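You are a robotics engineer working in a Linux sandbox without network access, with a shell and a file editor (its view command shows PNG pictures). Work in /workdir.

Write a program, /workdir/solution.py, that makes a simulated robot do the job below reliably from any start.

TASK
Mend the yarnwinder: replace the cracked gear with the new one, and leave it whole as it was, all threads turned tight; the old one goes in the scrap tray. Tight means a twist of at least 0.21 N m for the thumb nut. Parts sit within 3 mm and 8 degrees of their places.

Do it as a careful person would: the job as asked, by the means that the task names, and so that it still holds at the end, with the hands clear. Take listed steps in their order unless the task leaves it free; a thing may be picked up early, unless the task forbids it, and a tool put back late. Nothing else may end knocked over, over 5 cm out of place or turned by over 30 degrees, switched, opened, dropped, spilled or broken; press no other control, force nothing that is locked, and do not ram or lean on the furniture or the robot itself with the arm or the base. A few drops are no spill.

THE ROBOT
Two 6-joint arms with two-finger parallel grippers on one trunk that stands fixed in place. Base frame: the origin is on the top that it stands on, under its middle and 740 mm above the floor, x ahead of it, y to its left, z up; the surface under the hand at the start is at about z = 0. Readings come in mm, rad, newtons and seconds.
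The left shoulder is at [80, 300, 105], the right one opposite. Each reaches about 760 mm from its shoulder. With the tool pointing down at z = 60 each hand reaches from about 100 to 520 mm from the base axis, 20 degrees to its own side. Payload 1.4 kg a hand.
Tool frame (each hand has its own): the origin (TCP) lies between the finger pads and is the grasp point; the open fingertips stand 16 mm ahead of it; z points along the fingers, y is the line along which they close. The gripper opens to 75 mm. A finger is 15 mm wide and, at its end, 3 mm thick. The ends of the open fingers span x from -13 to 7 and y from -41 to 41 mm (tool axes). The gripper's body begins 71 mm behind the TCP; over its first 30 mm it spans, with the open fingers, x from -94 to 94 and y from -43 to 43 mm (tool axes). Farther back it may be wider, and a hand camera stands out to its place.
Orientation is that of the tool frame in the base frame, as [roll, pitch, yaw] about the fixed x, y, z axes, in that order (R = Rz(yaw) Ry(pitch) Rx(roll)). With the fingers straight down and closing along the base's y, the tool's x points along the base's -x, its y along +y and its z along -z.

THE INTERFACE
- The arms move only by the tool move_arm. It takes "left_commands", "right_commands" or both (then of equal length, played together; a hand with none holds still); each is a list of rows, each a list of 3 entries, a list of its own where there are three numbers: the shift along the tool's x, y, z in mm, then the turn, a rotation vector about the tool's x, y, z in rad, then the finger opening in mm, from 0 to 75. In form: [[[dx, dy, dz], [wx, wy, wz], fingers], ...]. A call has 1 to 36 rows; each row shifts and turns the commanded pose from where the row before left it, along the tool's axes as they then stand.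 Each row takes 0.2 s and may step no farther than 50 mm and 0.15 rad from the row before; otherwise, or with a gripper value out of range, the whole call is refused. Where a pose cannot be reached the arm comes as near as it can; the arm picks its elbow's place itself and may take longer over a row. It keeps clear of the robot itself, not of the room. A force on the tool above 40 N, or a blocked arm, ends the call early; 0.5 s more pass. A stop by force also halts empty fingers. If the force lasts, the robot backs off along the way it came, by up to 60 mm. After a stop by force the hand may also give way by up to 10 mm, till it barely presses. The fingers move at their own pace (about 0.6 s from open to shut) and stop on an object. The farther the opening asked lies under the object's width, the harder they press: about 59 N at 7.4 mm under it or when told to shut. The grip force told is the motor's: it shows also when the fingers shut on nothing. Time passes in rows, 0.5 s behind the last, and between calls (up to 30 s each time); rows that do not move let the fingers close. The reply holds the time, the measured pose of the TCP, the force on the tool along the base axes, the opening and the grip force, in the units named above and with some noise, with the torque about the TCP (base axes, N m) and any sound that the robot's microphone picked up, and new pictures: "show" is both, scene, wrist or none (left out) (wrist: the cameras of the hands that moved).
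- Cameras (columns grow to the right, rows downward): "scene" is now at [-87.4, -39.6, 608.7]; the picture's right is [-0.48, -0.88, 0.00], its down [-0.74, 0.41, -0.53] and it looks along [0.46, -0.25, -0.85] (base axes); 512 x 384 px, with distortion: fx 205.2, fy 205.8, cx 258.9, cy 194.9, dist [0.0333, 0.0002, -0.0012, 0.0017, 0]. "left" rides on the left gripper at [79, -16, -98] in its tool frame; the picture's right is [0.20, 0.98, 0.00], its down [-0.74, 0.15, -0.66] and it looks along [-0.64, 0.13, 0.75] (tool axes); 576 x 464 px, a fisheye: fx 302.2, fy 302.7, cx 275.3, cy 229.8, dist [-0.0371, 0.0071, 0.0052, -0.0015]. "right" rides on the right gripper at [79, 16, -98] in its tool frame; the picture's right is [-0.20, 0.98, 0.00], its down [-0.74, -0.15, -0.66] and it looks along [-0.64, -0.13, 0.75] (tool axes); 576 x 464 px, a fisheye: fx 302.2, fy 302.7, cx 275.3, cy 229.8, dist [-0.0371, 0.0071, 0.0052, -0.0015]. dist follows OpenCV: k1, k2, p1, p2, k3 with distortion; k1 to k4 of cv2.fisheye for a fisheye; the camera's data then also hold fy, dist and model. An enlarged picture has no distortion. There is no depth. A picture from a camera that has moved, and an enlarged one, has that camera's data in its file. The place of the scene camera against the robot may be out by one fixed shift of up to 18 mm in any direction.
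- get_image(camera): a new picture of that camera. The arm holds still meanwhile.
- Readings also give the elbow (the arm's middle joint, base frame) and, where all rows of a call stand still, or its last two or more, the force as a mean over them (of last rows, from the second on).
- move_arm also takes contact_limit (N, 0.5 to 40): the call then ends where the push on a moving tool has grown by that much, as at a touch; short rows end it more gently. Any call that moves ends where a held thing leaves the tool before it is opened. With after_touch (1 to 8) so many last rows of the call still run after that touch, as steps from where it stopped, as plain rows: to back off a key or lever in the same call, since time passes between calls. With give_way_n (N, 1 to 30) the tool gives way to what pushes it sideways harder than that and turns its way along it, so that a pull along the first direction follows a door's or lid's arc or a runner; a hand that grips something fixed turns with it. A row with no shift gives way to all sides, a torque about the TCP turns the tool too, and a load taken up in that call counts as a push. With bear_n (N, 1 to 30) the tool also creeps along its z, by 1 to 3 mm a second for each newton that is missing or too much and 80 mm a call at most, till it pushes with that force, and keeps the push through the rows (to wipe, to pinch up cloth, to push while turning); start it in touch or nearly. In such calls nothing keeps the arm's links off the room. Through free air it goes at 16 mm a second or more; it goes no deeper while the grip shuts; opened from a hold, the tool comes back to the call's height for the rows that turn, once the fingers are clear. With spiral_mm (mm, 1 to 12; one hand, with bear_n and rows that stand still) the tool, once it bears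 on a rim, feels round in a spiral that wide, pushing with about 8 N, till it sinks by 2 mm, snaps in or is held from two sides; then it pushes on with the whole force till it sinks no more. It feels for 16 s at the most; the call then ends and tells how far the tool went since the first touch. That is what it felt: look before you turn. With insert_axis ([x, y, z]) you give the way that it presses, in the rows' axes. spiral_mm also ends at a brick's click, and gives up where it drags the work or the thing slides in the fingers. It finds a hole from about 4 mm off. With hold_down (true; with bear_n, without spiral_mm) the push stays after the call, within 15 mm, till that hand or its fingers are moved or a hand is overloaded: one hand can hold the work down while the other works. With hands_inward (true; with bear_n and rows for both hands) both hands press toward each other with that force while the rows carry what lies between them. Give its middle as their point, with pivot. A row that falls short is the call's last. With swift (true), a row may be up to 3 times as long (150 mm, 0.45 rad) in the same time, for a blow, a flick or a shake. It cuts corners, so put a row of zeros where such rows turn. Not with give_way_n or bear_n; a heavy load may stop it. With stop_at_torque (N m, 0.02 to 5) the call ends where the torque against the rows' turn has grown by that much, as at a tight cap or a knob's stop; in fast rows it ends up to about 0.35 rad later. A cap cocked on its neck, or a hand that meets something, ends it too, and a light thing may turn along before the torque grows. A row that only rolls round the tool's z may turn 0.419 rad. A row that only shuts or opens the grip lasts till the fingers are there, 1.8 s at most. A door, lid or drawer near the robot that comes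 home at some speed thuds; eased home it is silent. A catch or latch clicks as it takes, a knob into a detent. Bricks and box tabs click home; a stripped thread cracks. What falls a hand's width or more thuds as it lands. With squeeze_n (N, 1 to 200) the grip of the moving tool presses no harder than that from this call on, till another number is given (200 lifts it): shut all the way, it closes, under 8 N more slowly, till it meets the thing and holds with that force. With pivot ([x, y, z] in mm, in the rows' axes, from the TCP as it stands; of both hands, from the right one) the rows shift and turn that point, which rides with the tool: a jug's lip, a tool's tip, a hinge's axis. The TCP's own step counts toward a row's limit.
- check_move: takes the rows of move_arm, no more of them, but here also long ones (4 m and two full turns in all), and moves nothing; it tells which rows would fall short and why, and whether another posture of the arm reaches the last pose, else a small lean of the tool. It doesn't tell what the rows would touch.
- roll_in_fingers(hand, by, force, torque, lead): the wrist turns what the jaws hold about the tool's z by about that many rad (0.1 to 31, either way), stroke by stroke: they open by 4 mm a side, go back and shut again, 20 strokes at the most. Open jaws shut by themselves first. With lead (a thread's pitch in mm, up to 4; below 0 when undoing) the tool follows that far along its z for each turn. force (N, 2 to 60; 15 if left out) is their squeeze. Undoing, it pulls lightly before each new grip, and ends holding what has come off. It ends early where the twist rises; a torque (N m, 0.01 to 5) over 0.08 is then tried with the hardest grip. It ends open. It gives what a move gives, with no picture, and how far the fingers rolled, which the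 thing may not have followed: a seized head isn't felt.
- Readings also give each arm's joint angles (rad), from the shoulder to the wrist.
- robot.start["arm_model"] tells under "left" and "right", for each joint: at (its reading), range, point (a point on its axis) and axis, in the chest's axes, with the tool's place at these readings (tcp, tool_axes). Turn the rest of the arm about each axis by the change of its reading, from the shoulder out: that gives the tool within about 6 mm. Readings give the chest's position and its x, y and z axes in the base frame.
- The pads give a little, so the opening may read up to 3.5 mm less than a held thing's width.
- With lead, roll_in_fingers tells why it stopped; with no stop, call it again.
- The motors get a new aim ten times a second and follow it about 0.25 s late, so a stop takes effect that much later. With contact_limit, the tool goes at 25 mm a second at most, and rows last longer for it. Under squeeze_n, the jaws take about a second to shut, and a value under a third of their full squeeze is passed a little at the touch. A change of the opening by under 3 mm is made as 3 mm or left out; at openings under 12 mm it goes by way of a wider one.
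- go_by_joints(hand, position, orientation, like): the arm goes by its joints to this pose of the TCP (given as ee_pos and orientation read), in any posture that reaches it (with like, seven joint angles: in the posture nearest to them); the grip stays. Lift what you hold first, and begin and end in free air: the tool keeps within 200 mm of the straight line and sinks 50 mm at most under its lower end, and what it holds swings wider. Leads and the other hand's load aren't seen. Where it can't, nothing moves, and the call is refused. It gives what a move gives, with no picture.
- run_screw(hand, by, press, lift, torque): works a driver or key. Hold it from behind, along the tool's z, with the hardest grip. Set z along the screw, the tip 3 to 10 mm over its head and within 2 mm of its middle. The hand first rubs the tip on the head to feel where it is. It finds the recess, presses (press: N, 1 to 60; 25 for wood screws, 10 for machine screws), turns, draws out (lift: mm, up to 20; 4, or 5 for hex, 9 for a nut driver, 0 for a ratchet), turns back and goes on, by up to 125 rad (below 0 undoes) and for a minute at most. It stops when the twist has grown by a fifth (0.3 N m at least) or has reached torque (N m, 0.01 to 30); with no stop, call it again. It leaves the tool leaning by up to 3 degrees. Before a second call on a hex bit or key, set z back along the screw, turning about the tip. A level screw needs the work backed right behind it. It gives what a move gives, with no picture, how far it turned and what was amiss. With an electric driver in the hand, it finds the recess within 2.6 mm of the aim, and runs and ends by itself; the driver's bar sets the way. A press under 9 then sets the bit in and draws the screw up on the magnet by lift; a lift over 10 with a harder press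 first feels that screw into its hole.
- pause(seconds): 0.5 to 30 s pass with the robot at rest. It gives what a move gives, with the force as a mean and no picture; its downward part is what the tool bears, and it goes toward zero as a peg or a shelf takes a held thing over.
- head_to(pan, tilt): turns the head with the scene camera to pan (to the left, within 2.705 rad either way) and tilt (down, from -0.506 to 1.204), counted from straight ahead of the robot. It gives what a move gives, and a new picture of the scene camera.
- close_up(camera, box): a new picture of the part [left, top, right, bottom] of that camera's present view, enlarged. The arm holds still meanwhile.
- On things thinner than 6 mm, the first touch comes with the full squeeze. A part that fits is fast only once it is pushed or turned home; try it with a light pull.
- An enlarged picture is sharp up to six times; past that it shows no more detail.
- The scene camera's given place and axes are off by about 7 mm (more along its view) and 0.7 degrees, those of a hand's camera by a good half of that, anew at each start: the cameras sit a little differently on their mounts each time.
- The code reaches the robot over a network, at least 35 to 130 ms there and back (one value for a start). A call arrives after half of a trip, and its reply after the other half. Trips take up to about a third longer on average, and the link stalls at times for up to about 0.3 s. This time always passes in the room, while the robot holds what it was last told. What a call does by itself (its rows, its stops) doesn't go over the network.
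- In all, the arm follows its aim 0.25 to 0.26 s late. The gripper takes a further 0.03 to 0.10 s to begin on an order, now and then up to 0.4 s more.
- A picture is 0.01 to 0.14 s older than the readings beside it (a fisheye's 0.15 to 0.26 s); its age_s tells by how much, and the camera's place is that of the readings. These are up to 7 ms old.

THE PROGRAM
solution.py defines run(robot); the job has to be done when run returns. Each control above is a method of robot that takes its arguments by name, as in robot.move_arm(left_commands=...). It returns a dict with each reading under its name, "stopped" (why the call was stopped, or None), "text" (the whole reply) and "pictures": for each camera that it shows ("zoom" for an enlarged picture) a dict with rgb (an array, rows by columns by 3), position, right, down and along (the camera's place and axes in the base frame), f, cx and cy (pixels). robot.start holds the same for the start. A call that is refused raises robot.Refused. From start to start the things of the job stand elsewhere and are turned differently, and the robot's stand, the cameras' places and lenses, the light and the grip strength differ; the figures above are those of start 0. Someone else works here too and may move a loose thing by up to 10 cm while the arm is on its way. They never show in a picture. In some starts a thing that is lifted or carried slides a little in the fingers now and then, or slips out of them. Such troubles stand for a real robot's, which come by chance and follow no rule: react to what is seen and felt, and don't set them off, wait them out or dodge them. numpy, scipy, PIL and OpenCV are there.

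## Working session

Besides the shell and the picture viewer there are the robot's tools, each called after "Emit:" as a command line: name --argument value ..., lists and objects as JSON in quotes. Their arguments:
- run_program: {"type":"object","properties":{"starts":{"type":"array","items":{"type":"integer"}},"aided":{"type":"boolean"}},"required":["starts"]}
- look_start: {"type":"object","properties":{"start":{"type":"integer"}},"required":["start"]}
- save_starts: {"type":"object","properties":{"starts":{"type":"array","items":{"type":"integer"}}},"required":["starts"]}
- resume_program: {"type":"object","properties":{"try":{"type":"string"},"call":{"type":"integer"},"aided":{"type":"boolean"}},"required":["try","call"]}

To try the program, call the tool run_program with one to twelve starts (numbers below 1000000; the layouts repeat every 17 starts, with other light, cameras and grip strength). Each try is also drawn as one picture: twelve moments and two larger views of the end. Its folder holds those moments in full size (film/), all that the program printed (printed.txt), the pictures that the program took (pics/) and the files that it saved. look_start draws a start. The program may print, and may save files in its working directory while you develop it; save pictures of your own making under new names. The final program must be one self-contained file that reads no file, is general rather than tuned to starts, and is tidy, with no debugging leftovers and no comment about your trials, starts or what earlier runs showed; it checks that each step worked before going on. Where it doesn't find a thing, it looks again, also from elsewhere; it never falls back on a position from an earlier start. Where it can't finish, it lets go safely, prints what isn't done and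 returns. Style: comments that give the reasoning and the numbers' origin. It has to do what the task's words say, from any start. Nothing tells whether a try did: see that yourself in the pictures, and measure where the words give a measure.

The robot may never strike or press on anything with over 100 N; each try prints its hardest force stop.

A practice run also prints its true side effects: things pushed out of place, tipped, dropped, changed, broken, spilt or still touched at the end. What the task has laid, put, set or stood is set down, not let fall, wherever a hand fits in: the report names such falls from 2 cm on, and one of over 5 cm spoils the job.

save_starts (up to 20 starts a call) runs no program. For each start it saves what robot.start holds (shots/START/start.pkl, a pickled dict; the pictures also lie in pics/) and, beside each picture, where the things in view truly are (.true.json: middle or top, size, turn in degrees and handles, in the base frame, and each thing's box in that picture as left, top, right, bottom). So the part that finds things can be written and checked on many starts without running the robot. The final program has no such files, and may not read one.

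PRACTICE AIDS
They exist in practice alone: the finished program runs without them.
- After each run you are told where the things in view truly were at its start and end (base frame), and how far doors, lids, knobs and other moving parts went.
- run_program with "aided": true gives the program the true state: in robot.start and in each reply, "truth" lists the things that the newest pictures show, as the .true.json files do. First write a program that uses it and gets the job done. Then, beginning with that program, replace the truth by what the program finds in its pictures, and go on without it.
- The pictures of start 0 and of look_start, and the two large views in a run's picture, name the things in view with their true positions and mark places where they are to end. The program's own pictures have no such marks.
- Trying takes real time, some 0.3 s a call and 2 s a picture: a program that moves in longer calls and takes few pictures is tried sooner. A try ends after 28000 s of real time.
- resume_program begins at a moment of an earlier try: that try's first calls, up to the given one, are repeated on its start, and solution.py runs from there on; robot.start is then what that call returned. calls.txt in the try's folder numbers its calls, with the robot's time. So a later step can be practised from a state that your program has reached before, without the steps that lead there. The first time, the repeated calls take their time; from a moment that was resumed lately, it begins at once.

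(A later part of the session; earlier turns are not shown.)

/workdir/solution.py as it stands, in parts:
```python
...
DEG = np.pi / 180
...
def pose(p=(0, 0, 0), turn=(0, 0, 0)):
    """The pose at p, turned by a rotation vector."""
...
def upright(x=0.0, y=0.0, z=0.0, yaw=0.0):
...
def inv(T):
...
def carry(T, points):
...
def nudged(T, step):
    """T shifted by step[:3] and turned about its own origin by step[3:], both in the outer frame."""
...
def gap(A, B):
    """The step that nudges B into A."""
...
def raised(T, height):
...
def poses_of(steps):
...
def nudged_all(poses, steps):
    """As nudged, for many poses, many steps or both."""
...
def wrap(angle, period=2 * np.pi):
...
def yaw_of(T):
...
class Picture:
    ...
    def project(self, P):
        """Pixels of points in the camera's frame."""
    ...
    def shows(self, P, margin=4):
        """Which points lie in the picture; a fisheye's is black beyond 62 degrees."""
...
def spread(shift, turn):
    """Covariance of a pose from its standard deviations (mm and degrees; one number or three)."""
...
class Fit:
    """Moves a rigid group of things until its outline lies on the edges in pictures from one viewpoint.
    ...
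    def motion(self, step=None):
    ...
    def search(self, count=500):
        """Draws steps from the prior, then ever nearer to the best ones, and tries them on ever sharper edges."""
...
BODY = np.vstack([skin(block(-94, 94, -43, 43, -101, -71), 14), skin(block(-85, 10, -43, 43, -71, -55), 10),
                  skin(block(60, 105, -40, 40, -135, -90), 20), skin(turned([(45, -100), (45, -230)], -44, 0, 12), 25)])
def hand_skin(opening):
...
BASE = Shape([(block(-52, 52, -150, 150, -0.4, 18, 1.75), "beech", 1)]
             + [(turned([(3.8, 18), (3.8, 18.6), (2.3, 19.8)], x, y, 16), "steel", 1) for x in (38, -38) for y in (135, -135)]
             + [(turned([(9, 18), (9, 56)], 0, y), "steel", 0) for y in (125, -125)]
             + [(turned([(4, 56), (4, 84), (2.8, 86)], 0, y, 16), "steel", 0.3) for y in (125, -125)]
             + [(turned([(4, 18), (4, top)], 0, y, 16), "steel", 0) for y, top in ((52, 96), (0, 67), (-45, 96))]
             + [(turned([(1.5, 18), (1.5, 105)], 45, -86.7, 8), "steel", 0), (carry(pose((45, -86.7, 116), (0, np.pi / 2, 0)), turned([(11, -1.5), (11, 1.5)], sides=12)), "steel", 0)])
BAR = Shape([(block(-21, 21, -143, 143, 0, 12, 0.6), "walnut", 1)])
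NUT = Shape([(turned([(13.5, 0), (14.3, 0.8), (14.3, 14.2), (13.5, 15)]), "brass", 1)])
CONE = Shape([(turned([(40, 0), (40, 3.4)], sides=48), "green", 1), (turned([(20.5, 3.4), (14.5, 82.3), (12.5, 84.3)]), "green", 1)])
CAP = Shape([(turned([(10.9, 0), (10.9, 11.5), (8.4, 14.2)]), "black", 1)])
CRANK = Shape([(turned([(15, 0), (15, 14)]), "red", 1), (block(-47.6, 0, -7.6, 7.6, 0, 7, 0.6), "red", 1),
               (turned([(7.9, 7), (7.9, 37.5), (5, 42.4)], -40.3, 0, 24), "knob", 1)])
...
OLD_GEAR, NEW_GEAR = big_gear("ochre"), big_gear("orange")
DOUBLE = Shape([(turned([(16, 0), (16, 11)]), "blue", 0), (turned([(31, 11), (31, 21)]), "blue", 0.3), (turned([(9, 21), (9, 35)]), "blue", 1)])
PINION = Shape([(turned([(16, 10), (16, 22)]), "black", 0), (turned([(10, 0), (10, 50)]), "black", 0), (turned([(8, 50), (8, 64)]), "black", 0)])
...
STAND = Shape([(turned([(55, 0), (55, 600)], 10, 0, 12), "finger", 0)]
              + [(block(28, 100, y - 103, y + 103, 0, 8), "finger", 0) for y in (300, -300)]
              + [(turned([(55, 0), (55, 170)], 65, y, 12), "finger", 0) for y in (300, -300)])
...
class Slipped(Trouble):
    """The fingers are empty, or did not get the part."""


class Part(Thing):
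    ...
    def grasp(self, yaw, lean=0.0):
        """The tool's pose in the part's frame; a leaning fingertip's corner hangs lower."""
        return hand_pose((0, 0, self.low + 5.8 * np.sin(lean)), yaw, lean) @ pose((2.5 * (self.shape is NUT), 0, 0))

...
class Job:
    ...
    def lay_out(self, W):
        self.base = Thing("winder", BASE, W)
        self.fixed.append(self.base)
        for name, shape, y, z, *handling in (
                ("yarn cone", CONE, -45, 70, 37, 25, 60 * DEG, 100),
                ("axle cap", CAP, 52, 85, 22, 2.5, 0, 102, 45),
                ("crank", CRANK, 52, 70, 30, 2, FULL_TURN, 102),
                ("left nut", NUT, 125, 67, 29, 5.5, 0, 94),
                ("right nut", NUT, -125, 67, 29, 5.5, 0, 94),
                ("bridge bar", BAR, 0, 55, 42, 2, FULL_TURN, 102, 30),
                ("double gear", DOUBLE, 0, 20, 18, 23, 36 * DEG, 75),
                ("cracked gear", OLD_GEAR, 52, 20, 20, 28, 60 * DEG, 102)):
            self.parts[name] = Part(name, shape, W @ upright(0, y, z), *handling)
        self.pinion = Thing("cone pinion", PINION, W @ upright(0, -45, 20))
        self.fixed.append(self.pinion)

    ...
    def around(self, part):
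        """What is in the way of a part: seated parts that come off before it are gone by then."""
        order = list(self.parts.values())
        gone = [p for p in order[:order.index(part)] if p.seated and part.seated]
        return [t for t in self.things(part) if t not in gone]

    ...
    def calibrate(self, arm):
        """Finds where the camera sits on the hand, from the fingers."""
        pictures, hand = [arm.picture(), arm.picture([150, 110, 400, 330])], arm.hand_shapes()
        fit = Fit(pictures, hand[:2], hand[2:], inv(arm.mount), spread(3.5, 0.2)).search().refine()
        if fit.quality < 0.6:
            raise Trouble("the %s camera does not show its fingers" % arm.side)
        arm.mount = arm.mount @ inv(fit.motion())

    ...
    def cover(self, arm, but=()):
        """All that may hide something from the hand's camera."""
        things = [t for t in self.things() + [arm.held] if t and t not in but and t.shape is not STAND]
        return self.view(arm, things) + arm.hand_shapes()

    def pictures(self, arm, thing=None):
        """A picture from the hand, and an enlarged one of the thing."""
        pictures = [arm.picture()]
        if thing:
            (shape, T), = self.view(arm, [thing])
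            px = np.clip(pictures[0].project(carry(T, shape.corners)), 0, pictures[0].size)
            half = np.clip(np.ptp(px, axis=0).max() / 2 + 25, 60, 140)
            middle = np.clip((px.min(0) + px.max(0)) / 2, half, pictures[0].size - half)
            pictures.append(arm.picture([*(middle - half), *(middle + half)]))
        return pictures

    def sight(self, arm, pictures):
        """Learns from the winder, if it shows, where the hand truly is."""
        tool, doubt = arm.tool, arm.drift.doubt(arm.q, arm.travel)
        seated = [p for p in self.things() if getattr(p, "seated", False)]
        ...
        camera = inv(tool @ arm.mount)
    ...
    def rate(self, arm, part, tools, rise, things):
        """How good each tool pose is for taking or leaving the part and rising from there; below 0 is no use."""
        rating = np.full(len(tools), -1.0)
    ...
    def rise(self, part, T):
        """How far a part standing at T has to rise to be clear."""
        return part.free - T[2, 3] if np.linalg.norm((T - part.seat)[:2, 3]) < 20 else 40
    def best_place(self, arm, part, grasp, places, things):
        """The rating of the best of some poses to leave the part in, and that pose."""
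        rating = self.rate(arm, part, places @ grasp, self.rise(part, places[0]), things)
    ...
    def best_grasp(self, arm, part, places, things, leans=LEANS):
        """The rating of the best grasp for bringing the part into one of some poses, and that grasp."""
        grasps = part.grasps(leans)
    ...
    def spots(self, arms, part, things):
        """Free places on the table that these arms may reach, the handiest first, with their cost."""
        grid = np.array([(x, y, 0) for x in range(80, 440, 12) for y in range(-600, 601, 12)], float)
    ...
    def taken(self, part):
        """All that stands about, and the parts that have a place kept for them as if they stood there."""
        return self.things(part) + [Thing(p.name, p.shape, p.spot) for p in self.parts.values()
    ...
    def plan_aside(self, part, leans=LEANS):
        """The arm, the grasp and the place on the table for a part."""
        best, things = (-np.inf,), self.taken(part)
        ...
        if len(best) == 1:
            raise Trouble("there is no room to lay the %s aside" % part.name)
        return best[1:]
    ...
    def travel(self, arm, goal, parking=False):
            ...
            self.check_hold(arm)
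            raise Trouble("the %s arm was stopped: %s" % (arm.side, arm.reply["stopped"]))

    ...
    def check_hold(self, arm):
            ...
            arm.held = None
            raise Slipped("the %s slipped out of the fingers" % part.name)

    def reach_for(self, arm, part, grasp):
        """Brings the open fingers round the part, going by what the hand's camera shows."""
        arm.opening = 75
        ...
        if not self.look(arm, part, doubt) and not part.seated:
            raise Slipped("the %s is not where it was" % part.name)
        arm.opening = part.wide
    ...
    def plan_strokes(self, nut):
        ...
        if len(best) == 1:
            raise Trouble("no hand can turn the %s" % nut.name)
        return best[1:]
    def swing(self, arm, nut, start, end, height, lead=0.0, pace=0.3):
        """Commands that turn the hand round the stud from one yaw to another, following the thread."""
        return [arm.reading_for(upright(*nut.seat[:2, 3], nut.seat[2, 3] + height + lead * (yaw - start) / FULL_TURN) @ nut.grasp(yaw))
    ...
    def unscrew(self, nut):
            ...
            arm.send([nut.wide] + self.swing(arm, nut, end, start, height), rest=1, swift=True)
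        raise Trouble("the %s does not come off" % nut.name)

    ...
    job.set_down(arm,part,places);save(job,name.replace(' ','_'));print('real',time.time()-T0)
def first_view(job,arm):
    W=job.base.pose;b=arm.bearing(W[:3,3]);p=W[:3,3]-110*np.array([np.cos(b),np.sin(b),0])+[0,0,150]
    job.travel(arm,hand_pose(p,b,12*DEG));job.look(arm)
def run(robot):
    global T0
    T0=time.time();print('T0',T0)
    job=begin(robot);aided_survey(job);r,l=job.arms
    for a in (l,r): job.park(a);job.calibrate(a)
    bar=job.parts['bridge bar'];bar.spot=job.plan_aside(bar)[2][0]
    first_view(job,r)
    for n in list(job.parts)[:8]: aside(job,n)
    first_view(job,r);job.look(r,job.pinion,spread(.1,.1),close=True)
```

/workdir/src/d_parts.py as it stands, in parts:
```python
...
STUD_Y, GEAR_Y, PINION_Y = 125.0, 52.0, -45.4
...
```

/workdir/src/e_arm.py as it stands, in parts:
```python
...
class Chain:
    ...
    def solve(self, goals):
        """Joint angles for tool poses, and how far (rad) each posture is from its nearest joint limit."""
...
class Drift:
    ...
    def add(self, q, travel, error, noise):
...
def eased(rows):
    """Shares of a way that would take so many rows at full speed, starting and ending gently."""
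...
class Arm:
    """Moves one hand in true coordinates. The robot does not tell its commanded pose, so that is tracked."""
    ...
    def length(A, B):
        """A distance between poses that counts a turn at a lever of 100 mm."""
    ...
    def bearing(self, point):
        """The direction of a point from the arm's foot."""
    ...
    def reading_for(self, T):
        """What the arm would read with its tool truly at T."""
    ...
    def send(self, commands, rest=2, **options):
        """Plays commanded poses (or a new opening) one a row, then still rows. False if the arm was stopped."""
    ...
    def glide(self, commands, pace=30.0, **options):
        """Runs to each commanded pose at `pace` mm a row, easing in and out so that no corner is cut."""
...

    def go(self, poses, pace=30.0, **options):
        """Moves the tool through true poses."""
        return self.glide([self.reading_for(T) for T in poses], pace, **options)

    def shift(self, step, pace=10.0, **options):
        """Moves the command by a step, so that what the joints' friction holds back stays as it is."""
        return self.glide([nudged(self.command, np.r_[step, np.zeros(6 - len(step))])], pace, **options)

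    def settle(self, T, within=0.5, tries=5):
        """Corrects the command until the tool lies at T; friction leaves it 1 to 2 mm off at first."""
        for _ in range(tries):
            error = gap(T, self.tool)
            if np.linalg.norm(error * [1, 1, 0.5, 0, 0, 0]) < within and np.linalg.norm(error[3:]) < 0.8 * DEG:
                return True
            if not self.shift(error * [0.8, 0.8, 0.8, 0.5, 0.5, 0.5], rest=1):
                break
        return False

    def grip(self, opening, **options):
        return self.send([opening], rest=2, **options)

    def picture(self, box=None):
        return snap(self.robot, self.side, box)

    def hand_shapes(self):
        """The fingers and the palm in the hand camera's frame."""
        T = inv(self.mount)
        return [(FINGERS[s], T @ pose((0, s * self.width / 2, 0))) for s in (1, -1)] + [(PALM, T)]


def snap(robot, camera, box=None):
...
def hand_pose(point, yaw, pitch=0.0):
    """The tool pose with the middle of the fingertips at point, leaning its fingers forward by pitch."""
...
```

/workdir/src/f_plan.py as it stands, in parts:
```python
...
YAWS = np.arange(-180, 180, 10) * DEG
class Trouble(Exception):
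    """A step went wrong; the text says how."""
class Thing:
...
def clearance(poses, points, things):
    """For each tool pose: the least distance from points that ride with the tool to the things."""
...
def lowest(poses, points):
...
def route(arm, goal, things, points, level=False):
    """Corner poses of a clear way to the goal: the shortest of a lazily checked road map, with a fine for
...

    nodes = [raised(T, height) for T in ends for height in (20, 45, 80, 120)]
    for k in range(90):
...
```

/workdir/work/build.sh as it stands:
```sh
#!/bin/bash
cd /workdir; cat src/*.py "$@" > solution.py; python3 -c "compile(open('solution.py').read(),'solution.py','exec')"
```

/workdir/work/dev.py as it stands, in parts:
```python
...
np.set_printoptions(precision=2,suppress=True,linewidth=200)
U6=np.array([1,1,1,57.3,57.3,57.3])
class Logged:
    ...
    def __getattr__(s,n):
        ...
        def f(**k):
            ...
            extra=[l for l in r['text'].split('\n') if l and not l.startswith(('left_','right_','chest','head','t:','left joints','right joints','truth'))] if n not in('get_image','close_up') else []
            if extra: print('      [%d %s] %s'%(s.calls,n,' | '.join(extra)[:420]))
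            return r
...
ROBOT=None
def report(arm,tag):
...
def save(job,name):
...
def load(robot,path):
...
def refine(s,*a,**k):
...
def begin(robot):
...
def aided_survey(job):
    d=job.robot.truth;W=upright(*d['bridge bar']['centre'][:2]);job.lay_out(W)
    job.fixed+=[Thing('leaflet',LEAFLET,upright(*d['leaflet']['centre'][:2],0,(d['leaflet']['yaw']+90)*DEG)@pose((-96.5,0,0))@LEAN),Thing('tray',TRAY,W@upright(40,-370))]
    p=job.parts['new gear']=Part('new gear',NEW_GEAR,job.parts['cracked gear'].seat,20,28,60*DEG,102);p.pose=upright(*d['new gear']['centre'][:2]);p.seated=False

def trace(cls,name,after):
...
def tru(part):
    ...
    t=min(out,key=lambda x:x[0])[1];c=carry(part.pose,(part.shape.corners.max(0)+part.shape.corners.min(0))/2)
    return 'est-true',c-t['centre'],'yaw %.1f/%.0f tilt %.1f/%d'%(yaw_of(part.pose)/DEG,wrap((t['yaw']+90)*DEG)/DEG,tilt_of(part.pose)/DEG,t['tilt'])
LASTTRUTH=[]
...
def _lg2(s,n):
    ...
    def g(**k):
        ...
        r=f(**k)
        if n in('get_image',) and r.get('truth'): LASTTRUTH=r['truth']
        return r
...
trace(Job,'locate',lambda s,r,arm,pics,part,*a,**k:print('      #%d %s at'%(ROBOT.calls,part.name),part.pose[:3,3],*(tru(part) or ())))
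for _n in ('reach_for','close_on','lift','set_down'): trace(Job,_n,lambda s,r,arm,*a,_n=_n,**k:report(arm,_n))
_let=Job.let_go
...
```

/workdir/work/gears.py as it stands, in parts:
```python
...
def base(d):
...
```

```bash
cd /workdir && python3 - <<'E'
p='src/e_arm.py';s=open(p).read()
a=s.index('    def go(self');b=s.index('    def grip(self')
s=s[:a]+'''    def go(self, poses, pace=30.0, **options):
        """Moves the tool through true poses in free air."""
        done = self.glide([self.reading_for(T) for T in poses], pace, **options)
        # What is left between command and reading is friction, which changes, and sag, which stays.
        self.command = nudged(self.command, 0.6 * gap(self.read, self.command))
        return done

    def offset(self, step):
        """The command for a true step from here; what friction or a touch holds back stays as it is."""
        goal = self.reading_for(nudged(self.tool, np.r_[step, np.zeros(6 - len(step))]))
        return nudged(self.command, gap(goal, self.reading_for(self.tool)))

    def shift(self, step, pace=10.0, **options):
        return self.glide([self.offset(step)], pace, **options)

    def settle(self, T, within=0.6, tries=4):
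        """Corrects the command until the tool lies at T; friction leaves it 1 to 2 mm off at first."""
        for _ in range(tries):
            error = gap(T, self.tool)
            if np.linalg.norm(error * [1, 1, 0.4, 0, 0, 0]) < within and np.linalg.norm(error[3:]) < 0.8 * DEG:
                return
            if not self.shift(error * [0.8, 0.8, 0.8, 0.5, 0.5, 0.5], rest=1):
                return

    def bear(self, force, commands=(), rest=2, **options):
        """Presses straight down with a force while the commands play."""
        self.send(commands, rest, bear_n=force, insert_axis=(-self.tool[2, :3]).tolist(), **options)
        self.command = self.read.copy()

'''+s[b:]
open(p,'w').write(s)
p='src/f_plan.py';s=open(p).read()
s=s.replace("nodes = [raised(T, height) for T in ends for height in (20, 45, 80, 120)]","""climb = goal[2, 3] - start[2, 3]
    nodes = [raised(T, max(0, up) + height) for T, up in zip(ends, (climb, -climb)) for height in (1, 10, 25, 50, 90)]
    nodes += [raised(T, 20) for T in ends]""")
open(p,'w').write(s)
E
cat > src/g_job.py <<'E'


# ---------------------------------------------------------------- handling parts

LEANS = np.array([0, 10, 20, 30, 40]) * DEG
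FULL_TURN = 2 * np.pi
PITCH = 1.25  # of the studs' thread
THREAD = 7.5  # how far a nut rises before it is free
# With this lean the wrist is right over the fingertips, so turning about them leaves the big joints still.
NUT_LEAN = 12 * DEG


class Slipped(Trouble):
    """The fingers are empty, or did not get the part."""


class Part(Thing):
    """A loose part. The fingertips take it `low` above its foot, across `width`. It fits its seat again after
    turning by `period` (0: any turn), and meets the winder when its foot is down at `entry`."""

    def __init__(self, name, shape, seat, width, low, period, entry, squeeze=22):
        super().__init__(name, shape, seat)
        self.seat, self.width, self.low, self.period, self.entry = seat, width, low, period, entry
        self.squeeze, self.seated, self.spot = squeeze, True, None
        self.height = shape.corners[:, 2].max()
        self.wide = width + (11 if shape is NUT else 16)  # the opening for taking it

    def grasp(self, yaw, lean=0.0):
        """The tool's pose in the part's frame; a leaning fingertip's corner hangs lower."""
        return hand_pose((0, 0, self.low + 5.8 * np.sin(lean)), yaw, lean) @ pose((2.5 * (self.shape is NUT), 0, 0))

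    def grasps(self, leans=LEANS):
        yaws = np.array([90, -90]) * DEG if self.shape is BAR else YAWS
        grasps = np.array([self.grasp(yaw, lean) for lean in leans for yaw in yaws])
        points = hand_skin(self.wide)
        return grasps[clearance(grasps, points[points[:, 2] < 5], [Thing("", self.shape, np.eye(4))]) > 3]

    def turned_about(self, T, period):
        return np.array([T @ upright(yaw=a) for a in np.arange(0, FULL_TURN - 0.01, period or 30 * DEG)])


class Job:
    def __init__(self, robot):
        self.robot = robot
        self.arms = [Arm(robot, side) for side in ("right", "left")]
        self.fixed = [Thing("stand", STAND, np.eye(4))]
        self.parts = {}

    def lay_out(self, W):
        self.base = Thing("winder", BASE, W)
        self.pinion = Thing("cone pinion", PINION, W @ upright(0, PINION_Y, 20))
        self.fixed += [self.base, self.pinion]
        for name, shape, y, z, *handling in (
                ("yarn cone", CONE, PINION_Y, 70, 37, 25, 0, 84),
                ("axle cap", CAP, GEAR_Y, 85, 22, 2.5, 0, 94, 45),
                ("crank", CRANK, GEAR_Y, 70, 30, 2, FULL_TURN, 94),
                ("left nut", NUT, STUD_Y, 66.8, 29.5, 5, 0, 86),
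                ("right nut", NUT, -STUD_Y, 66.8, 29.5, 5, 0, 86),
                ("bridge bar", BAR, 0, 56, 42, 2, FULL_TURN, 94, 30),
                ("double gear", DOUBLE, 0, 20, 19.6, 24, 0, 72),
                ("cracked gear", OLD_GEAR, GEAR_Y, 20, 24, 28, 0, 94)):
            self.parts[name] = Part(name, shape, W @ upright(0, y, z), *handling)

    def things(self, but=None):
        held = [arm.held for arm in self.arms]
        return [t for t in self.fixed + list(self.parts.values()) if t is not but and t not in held]

    def around(self, part):
        """What is in the way of a part: seated parts that come off before it are gone by then."""
        order = list(self.parts.values())
        gone = [p for p in order[:order.index(part)] if p.seated and part.seated]
        return [t for t in self.things(part) if t not in gone]

    # ------------------------------------------------------------ looking

    def calibrate(self, arm):
        """Finds where the camera sits on the hand, from the fingers."""
        pictures, hand = [arm.picture(), arm.picture([150, 110, 400, 330])], arm.hand_shapes()
        fit = Fit(pictures, hand[:2], hand[2:], inv(arm.mount), spread(3.5, 0.2)).search().refine()
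        if fit.quality < 0.6:
            raise Trouble("the %s camera does not show its fingers" % arm.side)
        arm.mount = arm.mount @ inv(fit.motion())

    def view(self, arm, things):
        if arm.held:
            arm.held.pose = arm.tool @ arm.hold
        camera = inv(arm.tool @ arm.mount)
        return [(t.shape, camera @ t.pose) for t in things]

    def cover(self, arm, but=()):
        """All that may hide something from the hand's camera."""
        things = [t for t in self.things() + [arm.held] if t and t not in but and t.shape is not STAND]
        return self.view(arm, things) + arm.hand_shapes()

    def pictures(self, arm, thing=None):
        """A picture from the hand, and an enlarged one of the thing."""
        pictures = [arm.picture()]
        if thing:
            (shape, T), = self.view(arm, [thing])
            px = np.clip(pictures[0].project(carry(T, shape.corners)), 0, pictures[0].size)
            half = np.clip(np.ptp(px, axis=0).max() / 2 + 25, 70, 140)
            middle = np.clip((px.min(0) + px.max(0)) / 2, half, pictures[0].size - half)
            pictures.append(arm.picture([*(middle - half), *(middle + half)]))
        return pictures

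    def sight(self, arm, pictures):
        """Learns from the winder, if it shows, where the hand truly is."""
        tool, doubt = arm.tool, arm.drift.doubt(arm.q, arm.travel)
        seated = [p for p in self.things() if getattr(p, "seated", False)]
        group = [self.base] + [p for p in seated if p.shape is BAR or not arm.drift.seen and p.shape in (NUT, CONE, CAP)]
        camera = inv(tool @ arm.mount)
        fit = Fit(pictures, self.view(arm, group), self.cover(arm, group), camera @ pose(tool[:3, 3]), 2 * doubt + spread(0.7, 0.2))
        fit.search().refine()
        if fit.quality < 0.6 or fit.length < 50:
            return False
        noise = np.linalg.inv(fit.information + np.linalg.inv(spread(300, 60)))
        tool = inv(fit.motion(noise @ fit.pull) @ camera) @ inv(arm.mount)
        arm.drift.add(arm.q, arm.travel, gap(tool, arm.read), noise)
        return True

    def locate(self, arm, pictures, part, doubt):
        """Fits a part's pose to the pictures; doubt is about its foot, in its own axes or, held, in the tool's."""
        group = self.view(arm, [part])
        about = part.pose.copy()
        if arm.held is part:
            about = arm.tool @ pose((0, 0, 10))
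        if part.shape in TOOTH:
            axis = about[:3, :3].T @ part.pose[:3, 2]
            lever = np.r_[np.cross(axis, about[:3, :3].T @ (about - part.pose)[:3, 3]), axis]
            doubt = doubt + np.outer(lever, lever) * (TOOTH[part.shape] / 3) ** 2
        fit = Fit(pictures, group, self.cover(arm, [part]), inv(arm.tool @ arm.mount) @ about, doubt).search().refine()
        if fit.quality > 0.6:
            part.pose = about @ pose(fit.step[:3], fit.step[3:]) @ inv(about) @ part.pose
            if arm.held is part:
                arm.hold = inv(arm.tool) @ part.pose
        return fit.quality > 0.6

    def look(self, arm, part=None, doubt=None, close=False):
        pictures = self.pictures(arm, part if close else None)
        self.sight(arm, pictures)
        return part is None or self.locate(arm, pictures, part, doubt)

    def look_at_held(self, arm, close=True):
        """Finds how the part sits in the fingers. It can only have slid along them or tipped between them."""
        self.check_hold(arm)
        pictures = self.pictures(arm, arm.held if close else None)
        self.sight(arm, pictures)
        if not any(self.locate(arm, pictures, arm.held, doubt)
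                   for doubt in (spread((1, 0.7, 1), (1, 2, 1.5)), spread((4, 1, 5), (2, 14, 4)))):
            raise Trouble("the %s does not show in the fingers as it should" % arm.held.name)

    # ------------------------------------------------------------ planning

    def rate(self, arm, part, tools, rise, things):
        """How good each tool pose is for taking or leaving the part and rising from there; below 0 is no use."""
        rating = np.full(len(tools), -1.0)
        swing = np.abs(wrap(np.arctan2(-tools[:, 0, 1], tools[:, 1, 1]) - arm.bearing(tools[0, :3, 3])))
        i = np.flatnonzero(swing < 115 * DEG)
        if len(i):
            error = arm.drift.error(arm.chain.solve(tools[swing.argmin()])[0][0], np.inf)
            joints = arm.chain.solve(nudged_all(np.r_[tools[i], raised(tools[i], rise)], -error))[1].reshape(2, -1).min(0)
            i, joints = i[joints > 0.04], joints[joints > 0.04]
        if len(i):
            points = hand_skin(part.wide)
            # The fingertips are placed more exactly than the rest of the hand, and may come nearer.
            room = np.minimum.reduce([clearance(tools[i], points[points[:, 2] < 0], things) - 2,
                                      clearance(tools[i], points[points[:, 2] >= 0], things) + 5, lowest(tools[i], BODY) - 5])
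            lean = np.arccos(np.clip(-tools[i, 2, 2], -1, 1))
            rating[i] = np.where(room > 3, 15 + np.minimum(room, 16) + 60 * np.minimum(joints, 0.2)
                                 - 3 * swing[i] - 8 * np.abs(lean - 10 * DEG), -1)
        return rating

    def rise(self, part, T):
        """How far a part standing at T has to rise to be clear."""
        return part.entry + 9 - T[2, 3] if np.linalg.norm((T - part.seat)[:2, 3]) < 20 else 40

    def best_place(self, arm, part, grasp, places, things):
        """The rating of the best of some poses to leave the part in, and that pose."""
        rating = self.rate(arm, part, places @ grasp, self.rise(part, places[0]), things)
        return rating.max(), places[rating.argmax()]

    def best_grasp(self, arm, part, places, things, leans=LEANS):
        """The rating of the best grasp for bringing the part into one of some poses, and that grasp."""
        grasps = part.grasps(leans)
        first = self.rate(arm, part, part.pose @ grasps, self.rise(part, part.pose), self.around(part))
        best, tried = (-1.0, None), []
        for k in np.argsort(-first):
            if first[k] <= max(0, best[0] + 0.5):
                break
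            # Where the part may end turned any way, only the lean tells the grasps apart.
            if len(places) < 12 or round(grasps[k][2, 2], 3) not in tried:
                value = min(first[k], self.best_place(arm, part, grasps[k], places, things)[0])
                tried.append(round(grasps[k][2, 2], 3))
                best = max(best, (value, grasps[k]), key=lambda pair: pair[0])
        return best

    def spots(self, arms, part, things):
        """Free places on the table that these arms may reach, the handiest first, with their cost."""
        grid = np.array([(x, y, 0) for x in range(80, 440, 12) for y in range(-600, 601, 12)], float)
        reach = np.array([np.linalg.norm((grid - arm.chain.point[0])[:, :2], axis=1) for arm in arms])
        grid = grid[(reach.min(0) > 160) & (reach.max(0) < 480)]
        # The bar and the crank are tried in several directions; the rest is round.
        turns = np.arange(-90, 91, 22.5) * DEG if part.period == FULL_TURN else [0]
        steps = np.array([[*p, 0, 0, turn + yaw_of(part.seat)] for turn in turns for p in grid])
        places = poses_of(steps)
        room = clearance(places, part.shape.footprint, things)
        behind = np.maximum(0, carry(inv(self.base.pose), steps[:, :3])[:, 0])
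        cost = (np.linalg.norm((places - part.seat)[:, :2, 3], axis=1) + 40 * np.abs(steps[:, 5] - yaw_of(part.seat))
                - 4 * room + behind) / 40
        chosen = []
        for k in np.argsort(cost):
            if room[k] > 18 and all(Arm.length(places[k], T) > 28 for T in chosen):
                chosen.append(places[k])
                yield cost[k], part.turned_about(places[k], FULL_TURN if len(turns) > 1 else 0)

    def taken(self, part):
        """All that stands about, and the parts that have a place kept for them as if they stood there."""
        return self.things(part) + [Thing(p.name, p.shape, p.spot) for p in self.parts.values()
                                    if p is not part and p.spot is not None and p.seated]

    def plan_aside(self, part):
        """The arm, the grasp and the place on the table for a part."""
        best, things = (-np.inf,), self.taken(part)
        for arm in self.arms:
            most = self.best_grasp(arm, part, part.pose[None], self.around(part))[0]
            for count, (cost, places) in enumerate(self.spots([arm], part, things) if most > 0 else ()):
                cost += 2 * arm.parked
                if most - cost < best[0] + 4 or count > 40:
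                    break
                value, grasp = self.best_grasp(arm, part, places, things)
                if value > 0 and value - cost > best[0]:
                    best = value - cost, arm, grasp, places
        if len(best) == 1:
            raise Trouble("there is no room to lay the %s aside" % part.name)
        return best[1:]

    # ------------------------------------------------------------ moving

    def travel(self, arm, goal, parking=False):
        other = self.arms[1 - self.arms.index(arm)]
        if not other.parked and not parking:
            self.park(other)
        points = hand_skin(arm.held.width if arm.held else arm.opening)
        if arm.held:
            points = np.vstack([points, carry(arm.hold, arm.held.shape.skin)])
        way = route(arm, goal, self.things(), points, level=bool(arm.held))
        arm.parked = parking
        if not arm.go(way):
            self.check_hold(arm)
            raise Trouble("the %s arm was stopped: %s" % (arm.side, arm.reply["stopped"]))

    def park(self, arm):
        out = 50 * DEG * np.sign(arm.chain.point[0][1])
        self.travel(arm, hand_pose(arm.chain.point[0] * (1, 1, 0) + (220 * np.cos(out), 220 * np.sin(out), 140), out, 10 * DEG), parking=True)

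    def check_hold(self, arm):
        part = arm.held
        if part and not 0.6 * part.width < arm.width < part.width + 5:
            arm.held = None
            raise Slipped("the %s slipped out of the fingers" % part.name)

    def reach_for(self, arm, part, grasp):
        """Brings the open fingers round the part, going by what the hand's camera shows."""
        arm.opening = 75
        self.travel(arm, raised(part.pose @ grasp, self.rise(part, part.pose)))
        turn = 3 * (part.period == FULL_TURN)
        doubt = spread(0.5, (0.3, 0.3, turn)) if part.seated else spread((5, 5, 2), (0.7, 0.7, turn))
        before = part.pose
        if not self.look(arm, part, doubt) and not part.seated:
            raise Slipped("the %s is not where it was" % part.name)
        arm.opening = part.wide
        arm.go([raised(self.as_planned(part, before) @ grasp, 14)], 15)
        self.look(arm, part, doubt / 4, close=True)
        arm.go([self.as_planned(part, before) @ grasp], 8)
        arm.settle(self.as_planned(part, before) @ grasp, 1.0, 3)

    @staticmethod
    def as_planned(part, before):
        """The part's pose, but turned as it was thought to be where that is all the same to the fingers."""
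        return part.pose if part.period else part.pose @ upright(yaw=yaw_of(inv(part.pose) @ before))

    def close_on(self, arm, part):
        arm.grip(0, squeeze_n=part.squeeze)
        arm.held, arm.hold = part, inv(arm.tool) @ part.pose
        # The fingers centre it.
        arm.hold[1, 3] -= carry(arm.hold, (0, 0, part.low))[1]
        self.check_hold(arm)

    def lift(self, arm, part):
        part.seated = False
        arm.shift([0, 0, self.rise(part, arm.tool @ arm.hold) + 2], 6)
        self.look_at_held(arm)

    def set_down(self, arm, part, places):
        value, place = self.best_place(arm, part, inv(arm.hold), places, self.things())
        if value < 0:
            raise Trouble("the %s cannot be set down there" % part.name)
        self.travel(arm, raised(place @ inv(arm.hold), 40))
        self.look_at_held(arm, close=False)
        arm.go([raised(place @ inv(arm.hold), 7)], 10)
        arm.shift([0, 0, -16], 2, rest=0, contact_limit=5)
        self.check_hold(arm)
        self.let_go(arm)
        part.pose = upright(*part.pose[:2, 3], place[2, 3], yaw_of(part.pose))
        if not self.look(arm, part, spread((2, 2, 1.5), (0.5, 0.5, 3 * bool(part.period)))):
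            raise Slipped("the %s did not stay where it was set" % part.name)

    def set_aside(self, arm, part, first=()):
        """Sets the held part on the best free place that there is a way to."""
        things = self.taken(part)
        rated = [(self.best_place(arm, part, inv(arm.hold), places, things)[0], cost, places)
                 for _, (cost, places) in zip(range(30), self.spots([arm], part, things))]
        for places in list(first) + [r[2] for r in sorted(rated, key=lambda r: r[1] - r[0]) if r[0] > 0][:6]:
            try:
                return self.set_down(arm, part, places)
            except Trouble:
                if not arm.held:
                    raise
        raise Trouble("there is no place to set the %s down" % part.name)

    def let_go(self, arm):
        part, arm.held = arm.held, None
        part.pose = arm.tool @ arm.hold
        arm.grip(part.wide)
        arm.go([raised(arm.tool, min(40, part.height - part.low + 15))], 10)
        arm.opening = 75

    # ------------------------------------------------------------ fitting parts

    def above_seat(self, arm):
        return (arm.tool @ arm.hold - arm.held.seat)[2, 3]

    def wiggle(self, arm, radius, twist, turns=2):
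        """Commands that circle round the present one and twist the held part to and fro."""
        axis = (arm.read @ arm.hold)[:3, 3]
        angles = np.arange(1, 8 * turns + 1) * FULL_TURN / 8
        sizes = np.minimum(1, np.minimum(angles, angles[-1] - angles) / 2)
        return [upright(*(axis + size * radius * np.array([np.cos(a), np.sin(a), 0])), size * twist * np.sin(a / 2))
                @ pose(-axis) @ arm.command for a, size in zip(angles, sizes)]

    def fit_on(self, arm, part, rests=0.0):
        """Lowers the held part on to its axle or studs till it is down to `rests` above its seat."""
        value, seat = self.best_place(arm, part, inv(arm.hold), part.turned_about(part.seat, part.period), self.things())
        if value < 0:
            raise Trouble("the %s cannot be brought to its seat as it is held" % part.name)
        over = raised(seat, part.entry - seat[2, 3])
        self.travel(arm, raised(over, 10) @ inv(arm.hold))
        for height in (6, 3):
            planned = arm.tool @ arm.hold
            self.look_at_held(arm)
            # Finding the teeth elsewhere is no reason to turn the hand.
            over = over if part.period else over @ upright(yaw=yaw_of(inv(planned) @ part.pose))
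            arm.settle(raised(over, height) @ inv(arm.hold))
        for attempt in range(12):
            before = np.inf
            while rests + 1.5 < self.above_seat(arm) < before - 1.5:
                before = self.above_seat(arm)
                arm.bear(4, rest=int(min(30, 3 + (before - rests) / 3)))
                self.check_hold(arm)
                if self.above_seat(arm) > rests + 1.5:
                    arm.bear(4, self.wiggle(arm, 2 + attempt / 4, (1.5 if part.shape is BAR else 12) * DEG))
                    self.check_hold(arm)
            if self.above_seat(arm) < rests + 1.5:
                return
            arm.shift([0, 0, 4], rest=0)
            arm.shift([0, 0, 0, 0, 0, 0 if part.shape is BAR else (-1) ** attempt * (attempt + 1) * 7 * DEG], rest=0)
        raise Trouble("the %s does not go down to its seat" % part.name)

    # ------------------------------------------------------------ the nuts

    def plan_strokes(self, nut):
        """The arm that can swing its hand farthest round the nut, and the ends of that swing."""
        best = (0,)
        for arm in self.arms:
            yaws = arm.bearing(nut.seat[:3, 3]) + np.arange(-105, 106, 5) * DEG
            tools = np.array([upright(*nut.seat[:3, 3]) @ nut.grasp(yaw, NUT_LEAN) for yaw in yaws])
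            rating = self.rate(arm, nut, tools, self.rise(nut, nut.seat), self.things(nut))
            for run in np.split(np.arange(len(yaws)), np.flatnonzero(rating < 22)):
                run = run[rating[run] >= 22]
                if len(run) > 8 and rating[run].sum() * (1 - 0.1 * arm.parked) > best[0]:
                    best = rating[run].sum() * (1 - 0.1 * arm.parked), arm, yaws[run[0]], yaws[run[-1]]
        if len(best) == 1:
            raise Trouble("no hand can turn the %s" % nut.name)
        return best[1:]

    def at_nut(self, nut, yaw, height):
        return upright(*nut.seat[:2, 3], nut.seat[2, 3] + height) @ nut.grasp(yaw, NUT_LEAN)

    def swing(self, arm, nut, start, end, height, lead=0.0, pace=0.3):
        """Commands that turn the hand round the stud from one yaw to another, following the thread."""
        return [arm.reading_for(self.at_nut(nut, yaw, np.clip(height + lead * (yaw - start) / FULL_TURN, 0, max(height, THREAD))))
                for yaw in start + (end - start) * eased(abs(end - start) / pace)]

    def straddle(self, arm, nut, first, last, height):
        """Learns the hand's true place over the whole swing, then lowers the open fingers round the nut."""
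        arm.opening = nut.wide
        self.travel(arm, self.at_nut(nut, last, 26))
        for a, b in ((last, last), (last, (first + last) / 2), ((first + last) / 2, first)):
            if a != b:
                arm.go([self.at_nut(nut, yaw, 26) for yaw in np.linspace(a, b, 3)[1:]])
            self.look(arm)
        arm.go([self.at_nut(nut, first, height + 12)], 8)
        self.look(arm)
        arm.go([self.at_nut(nut, first, height)], 6)

    def stroke(self, arm, commands, **options):
        if not arm.send(commands, rest=1, swift=True, **options):
            raise Trouble("the %s arm was stopped at a nut: %s" % (arm.side, arm.reply["stopped"]))

    def unscrew(self, nut):
        """Undoes a nut, and ends holding it on top of its thread."""
        arm, first, last = self.plan_strokes(nut)
        self.straddle(arm, nut, first, last, 0)
        risen = 0.0
        while risen < 2 * THREAD:
            self.stroke(arm, [nut.width - 7] + self.swing(arm, nut, first, last, min(risen, THREAD), PITCH), squeeze_n=200)
            risen += PITCH * (last - first) / FULL_TURN
            nut.pose = raised(nut.seat, min(risen, THREAD))
            if risen > THREAD - 0.5:
                hold, before = inv(arm.tool) @ nut.pose, arm.tool[2, 3]
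                arm.shift([0, 0, 7], 4)
                if arm.tool[2, 3] - before > 4:
                    arm.held, arm.hold = nut, hold
                    return arm
                arm.shift([0, 0, -7], 4, rest=0)
            self.stroke(arm, [nut.wide] + self.swing(arm, nut, last, first, min(risen, THREAD)))
        raise Trouble("the %s does not come off" % nut.name)


TOOTH = {NUT: FULL_TURN / 16, OLD_GEAR: FULL_TURN / 24, NEW_GEAR: FULL_TURN / 24, DOUBLE: FULL_TURN / 20}
E
python3 - <<'E'
p='/workdir/work/dev.py';s=open(p).read()
s=s.replace("U6=np.array","""import builtins
_LOG=open('log.txt','w') if os.getcwd()!='/workdir' else open('/tmp/log.txt','w')
def print(*a,**k): builtins.print(*a,**k,file=_LOG,flush=True)
say=builtins.print
U6=np.array""",1)
s=s.replace("20,28,60*DEG,102)","24,28,0,94)")
s=s.replace("if n in('get_image',) and r.get('truth'): LASTTRUTH=r['truth']","if r.get('truth'): LASTTRUTH=r['truth']")
s=s.replace("for _n in ('reach_for','close_on','lift','set_down')","trace(Arm,'bear',lambda s,r,*a,**k:(report(s,'bear'),s.held and print('         above seat %.1f'%(s.tool@s.hold-s.held.seat)[2,3],*(tru(Thing(s.held.name,s.held.shape,s.tool@s.hold)) or ()))))\nfor _n in ('reach_for','close_on','lift','set_down','straddle','stroke','fit_on')")
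s=s.replace("if extra: print","extra=[l for l in extra if not l.startswith('stops so far')]\n            if extra: print")
s+='''
def first_view(job,arm):
    W=job.base.pose;b=arm.bearing(W[:3,3]);p=W[:3,3]-110*np.array([np.cos(b),np.sin(b),0])+[0,0,150]
    job.travel(arm,hand_pose(p,b,12*DEG));job.look(arm)
def guarded(f):
    def run(robot):
        import traceback
        try: f(robot)
        except Exception as e: print(traceback.format_exc());say('FAILED at call',ROBOT.calls,repr(e)[:300])
    return run
'''
open(p,'w').write(s)
E
cat > work/t4.py <<'E'
import sys,time,pickle,json,glob
exec(open('/workdir/solution.py').read())
class R: Refused=Exception
for n in map(int,sys.argv[1:]):
    r=R();r.start=pickle.load(open(f'shots/{n}/start.pkl','rb'));t=json.load(open(glob.glob(f'shots/{n}/pics/*scene.true.json')[0]));r.start['truth']=t if isinstance(t,list) else t['things']
    job=begin(r);aided_survey(job);t=time.time();out=[]
    bar=job.parts['bridge bar'];bar.spot=job.plan_aside(bar)[2][0]
    for name in list(job.parts)[:7]:
        p=job.parts[name]
        try:
            if 'nut' in name: a,s,e=job.plan_strokes(p);out.append('[%s %d]'%(a.side[0],(e-s)/DEG))
            arm,g,pl=job.plan_aside(p);p.pose=pl[0];p.seated=False
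            out.append('%s %s%.0f (%d,%d)'%(name.split()[-1],arm.side[0],np.arccos(-g[2,2])/DEG,*pl[0][:2,3]))
        except Trouble as e: out.append(str(e));p.seated=False;p.pose=upright(999,999)
    p=job.parts['cracked gear'];out.append('old %.0f'%job.best_grasp(job.arms[0],p,p.turned_about(job.base.pose@upright(40,-370,4),0),job.things(p))[0]);p.pose=upright(999,999);p.seated=False
    p=job.parts['new gear'];out.append('new %s'%[round(job.best_grasp(a,p,p.turned_about(p.seat,p.period),job.things(p))[0]) for a in job.arms])
    say(n,job.base.pose[:2,3],' '.join(out),'%.0fs'%(time.time()-t))
E
cat > work/ex5.py <<'E'
def nt(job,nut): return tru(nut)
@guarded
def run(robot):
    job=begin(robot);aided_survey(job);r,l=job.arms
    for a in (l,r): job.park(a);job.calibrate(a)
    nut=job.parts['left nut'];arm,first,last=job.plan_strokes(nut);print(arm.side,first/DEG,last/DEG)
    first_view(job,arm)
    _st=job.stroke
    def st(*a,**k): _st(*a,**k);print('         yaw %.1f'%(np.arctan2(-arm.tool[0,1],arm.tool[1,1])/DEG),nt(job,nut))
    job.stroke=st
    job.unscrew(nut);report(arm,'free');job.lift(arm,nut);save(job,'lifted')
    job.fit_on(arm,nut,THREAD);job.let_go(arm);nut.seated=True;nut.pose=raised(nut.seat,THREAD);job.look(arm,nut,spread((.5,.5,2),.3),True)
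    job.straddle(arm,nut,last,first,THREAD);h=THREAD
    for i in range(int(5.3*FULL_TURN/(last-first))):
        job.stroke(arm,[nut.width-7]+job.swing(arm,nut,last,first,h-1.5,PITCH),squeeze_n=200);h-=PITCH*(last-first)/FULL_TURN;nut.pose=raised(nut.seat,h)
        job.stroke(arm,[nut.wide]+job.swing(arm,nut,first,last,h))
    job.look(arm,nut,spread((.5,.5,2),.3),True);save(job,'near')
    for i in range(8):
        arm.grip(nut.width-7);report(arm,'grip')
        ok=arm.send(job.swing(arm,nut,last,first,max(h,0),PITCH,0.1),rest=2,stop_at_torque=0.2);report(arm,'slow');print('         yaw %.1f'%(np.arctan2(-arm.tool[0,1],arm.tool[1,1])/DEG),nt(job,nut))
        if not ok: break
        h-=PITCH*(last-first)/FULL_TURN;job.stroke(arm,[nut.wide]+job.swing(arm,nut,first,last,max(h,0)))
    save(job,'stopped')
    for i in range(25):
        arm.shift([0,0,0,0,0,-2*DEG],rest=3);report(arm,'twist');print('         yaw %.1f'%(np.arctan2(-arm.tool[0,1],arm.tool[1,1])/DEG),nt(job,nut))
E
work/build.sh work/dev.py work/ex5.py; python3 work/t4.py 0 3 5 8 & python3 work/t4.py 10 12 11 15; wait
```

```text
0 [ 270. -130.] cone r10 (260,-348) cap r10 (236,84) crank r10 (104,-84) [r 210] nut r10 (296,96) [r 210] nut r0 (200,-408) bar l20 (164,-168) gear r10 (176,132) old 41 new [41, 40] 4s
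3 [ 320. -180.] cone r10 (320,-396) cap r30 (320,12) crank r10 (260,12) [r 210] nut r10 (272,72) [r 210] nut r10 (236,-372) bar r0 (212,-180) gear r10 (128,-132) old 41 new [40, 39] 3s
5 [320.  20.] cone r10 (320,-204) cap r20 (152,72) crank l20 (320,216) [l 210] nut l10 (224,216) [r 210] nut r10 (236,-168) bar l20 (212,24) gear r10 (128,0) old 40 new [-1, 41] 3s
8 [ 320. -130.] cone r10 (320,-348) cap r10 (284,60) crank r10 (224,60) [r 200] nut l10 (344,60) [r 210] nut r10 (236,-324) bar r0 (212,-132) gear r10 (128,-132) old 41 new [40, 40] 3s
10 [ 220. -130.] cone r10 (224,-348) cap r30 (224,60) crank r10 (104,120) [r 210] nut r10 (236,108) [r 65] nut r10 (152,-432) bar l20 (152,60) gear r10 (80,-468) old 41 new [40, 40] 5s
12 [ 320. -230.] cone r10 (320,-444) cap r0 (152,-168) crank r10 (200,-36) [r 210] nut r10 (356,-36) [r 210] nut r10 (236,-420) bar r0 (212,-228) gear r10 (116,-96) old 41 new [41, 35] 3s
11 [220. -80.] cone r10 (104,-120) cap r0 (128,48) crank r10 (128,108) [l 210] nut r10 (176,108) [r 75] nut r20 (224,-276) bar l10 (320,-48) gear r10 (116,-24) old 42 new [40, 41] 6s
15 [320. -30.] cone r10 (320,-252) cap r10 (152,24) crank r10 (152,-36) [l 210] nut r20 (200,156) [r 210] nut r10 (236,-216) bar l10 (224,-24) gear r10 (140,-108) old 40 new [-1, 40] 2s
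```

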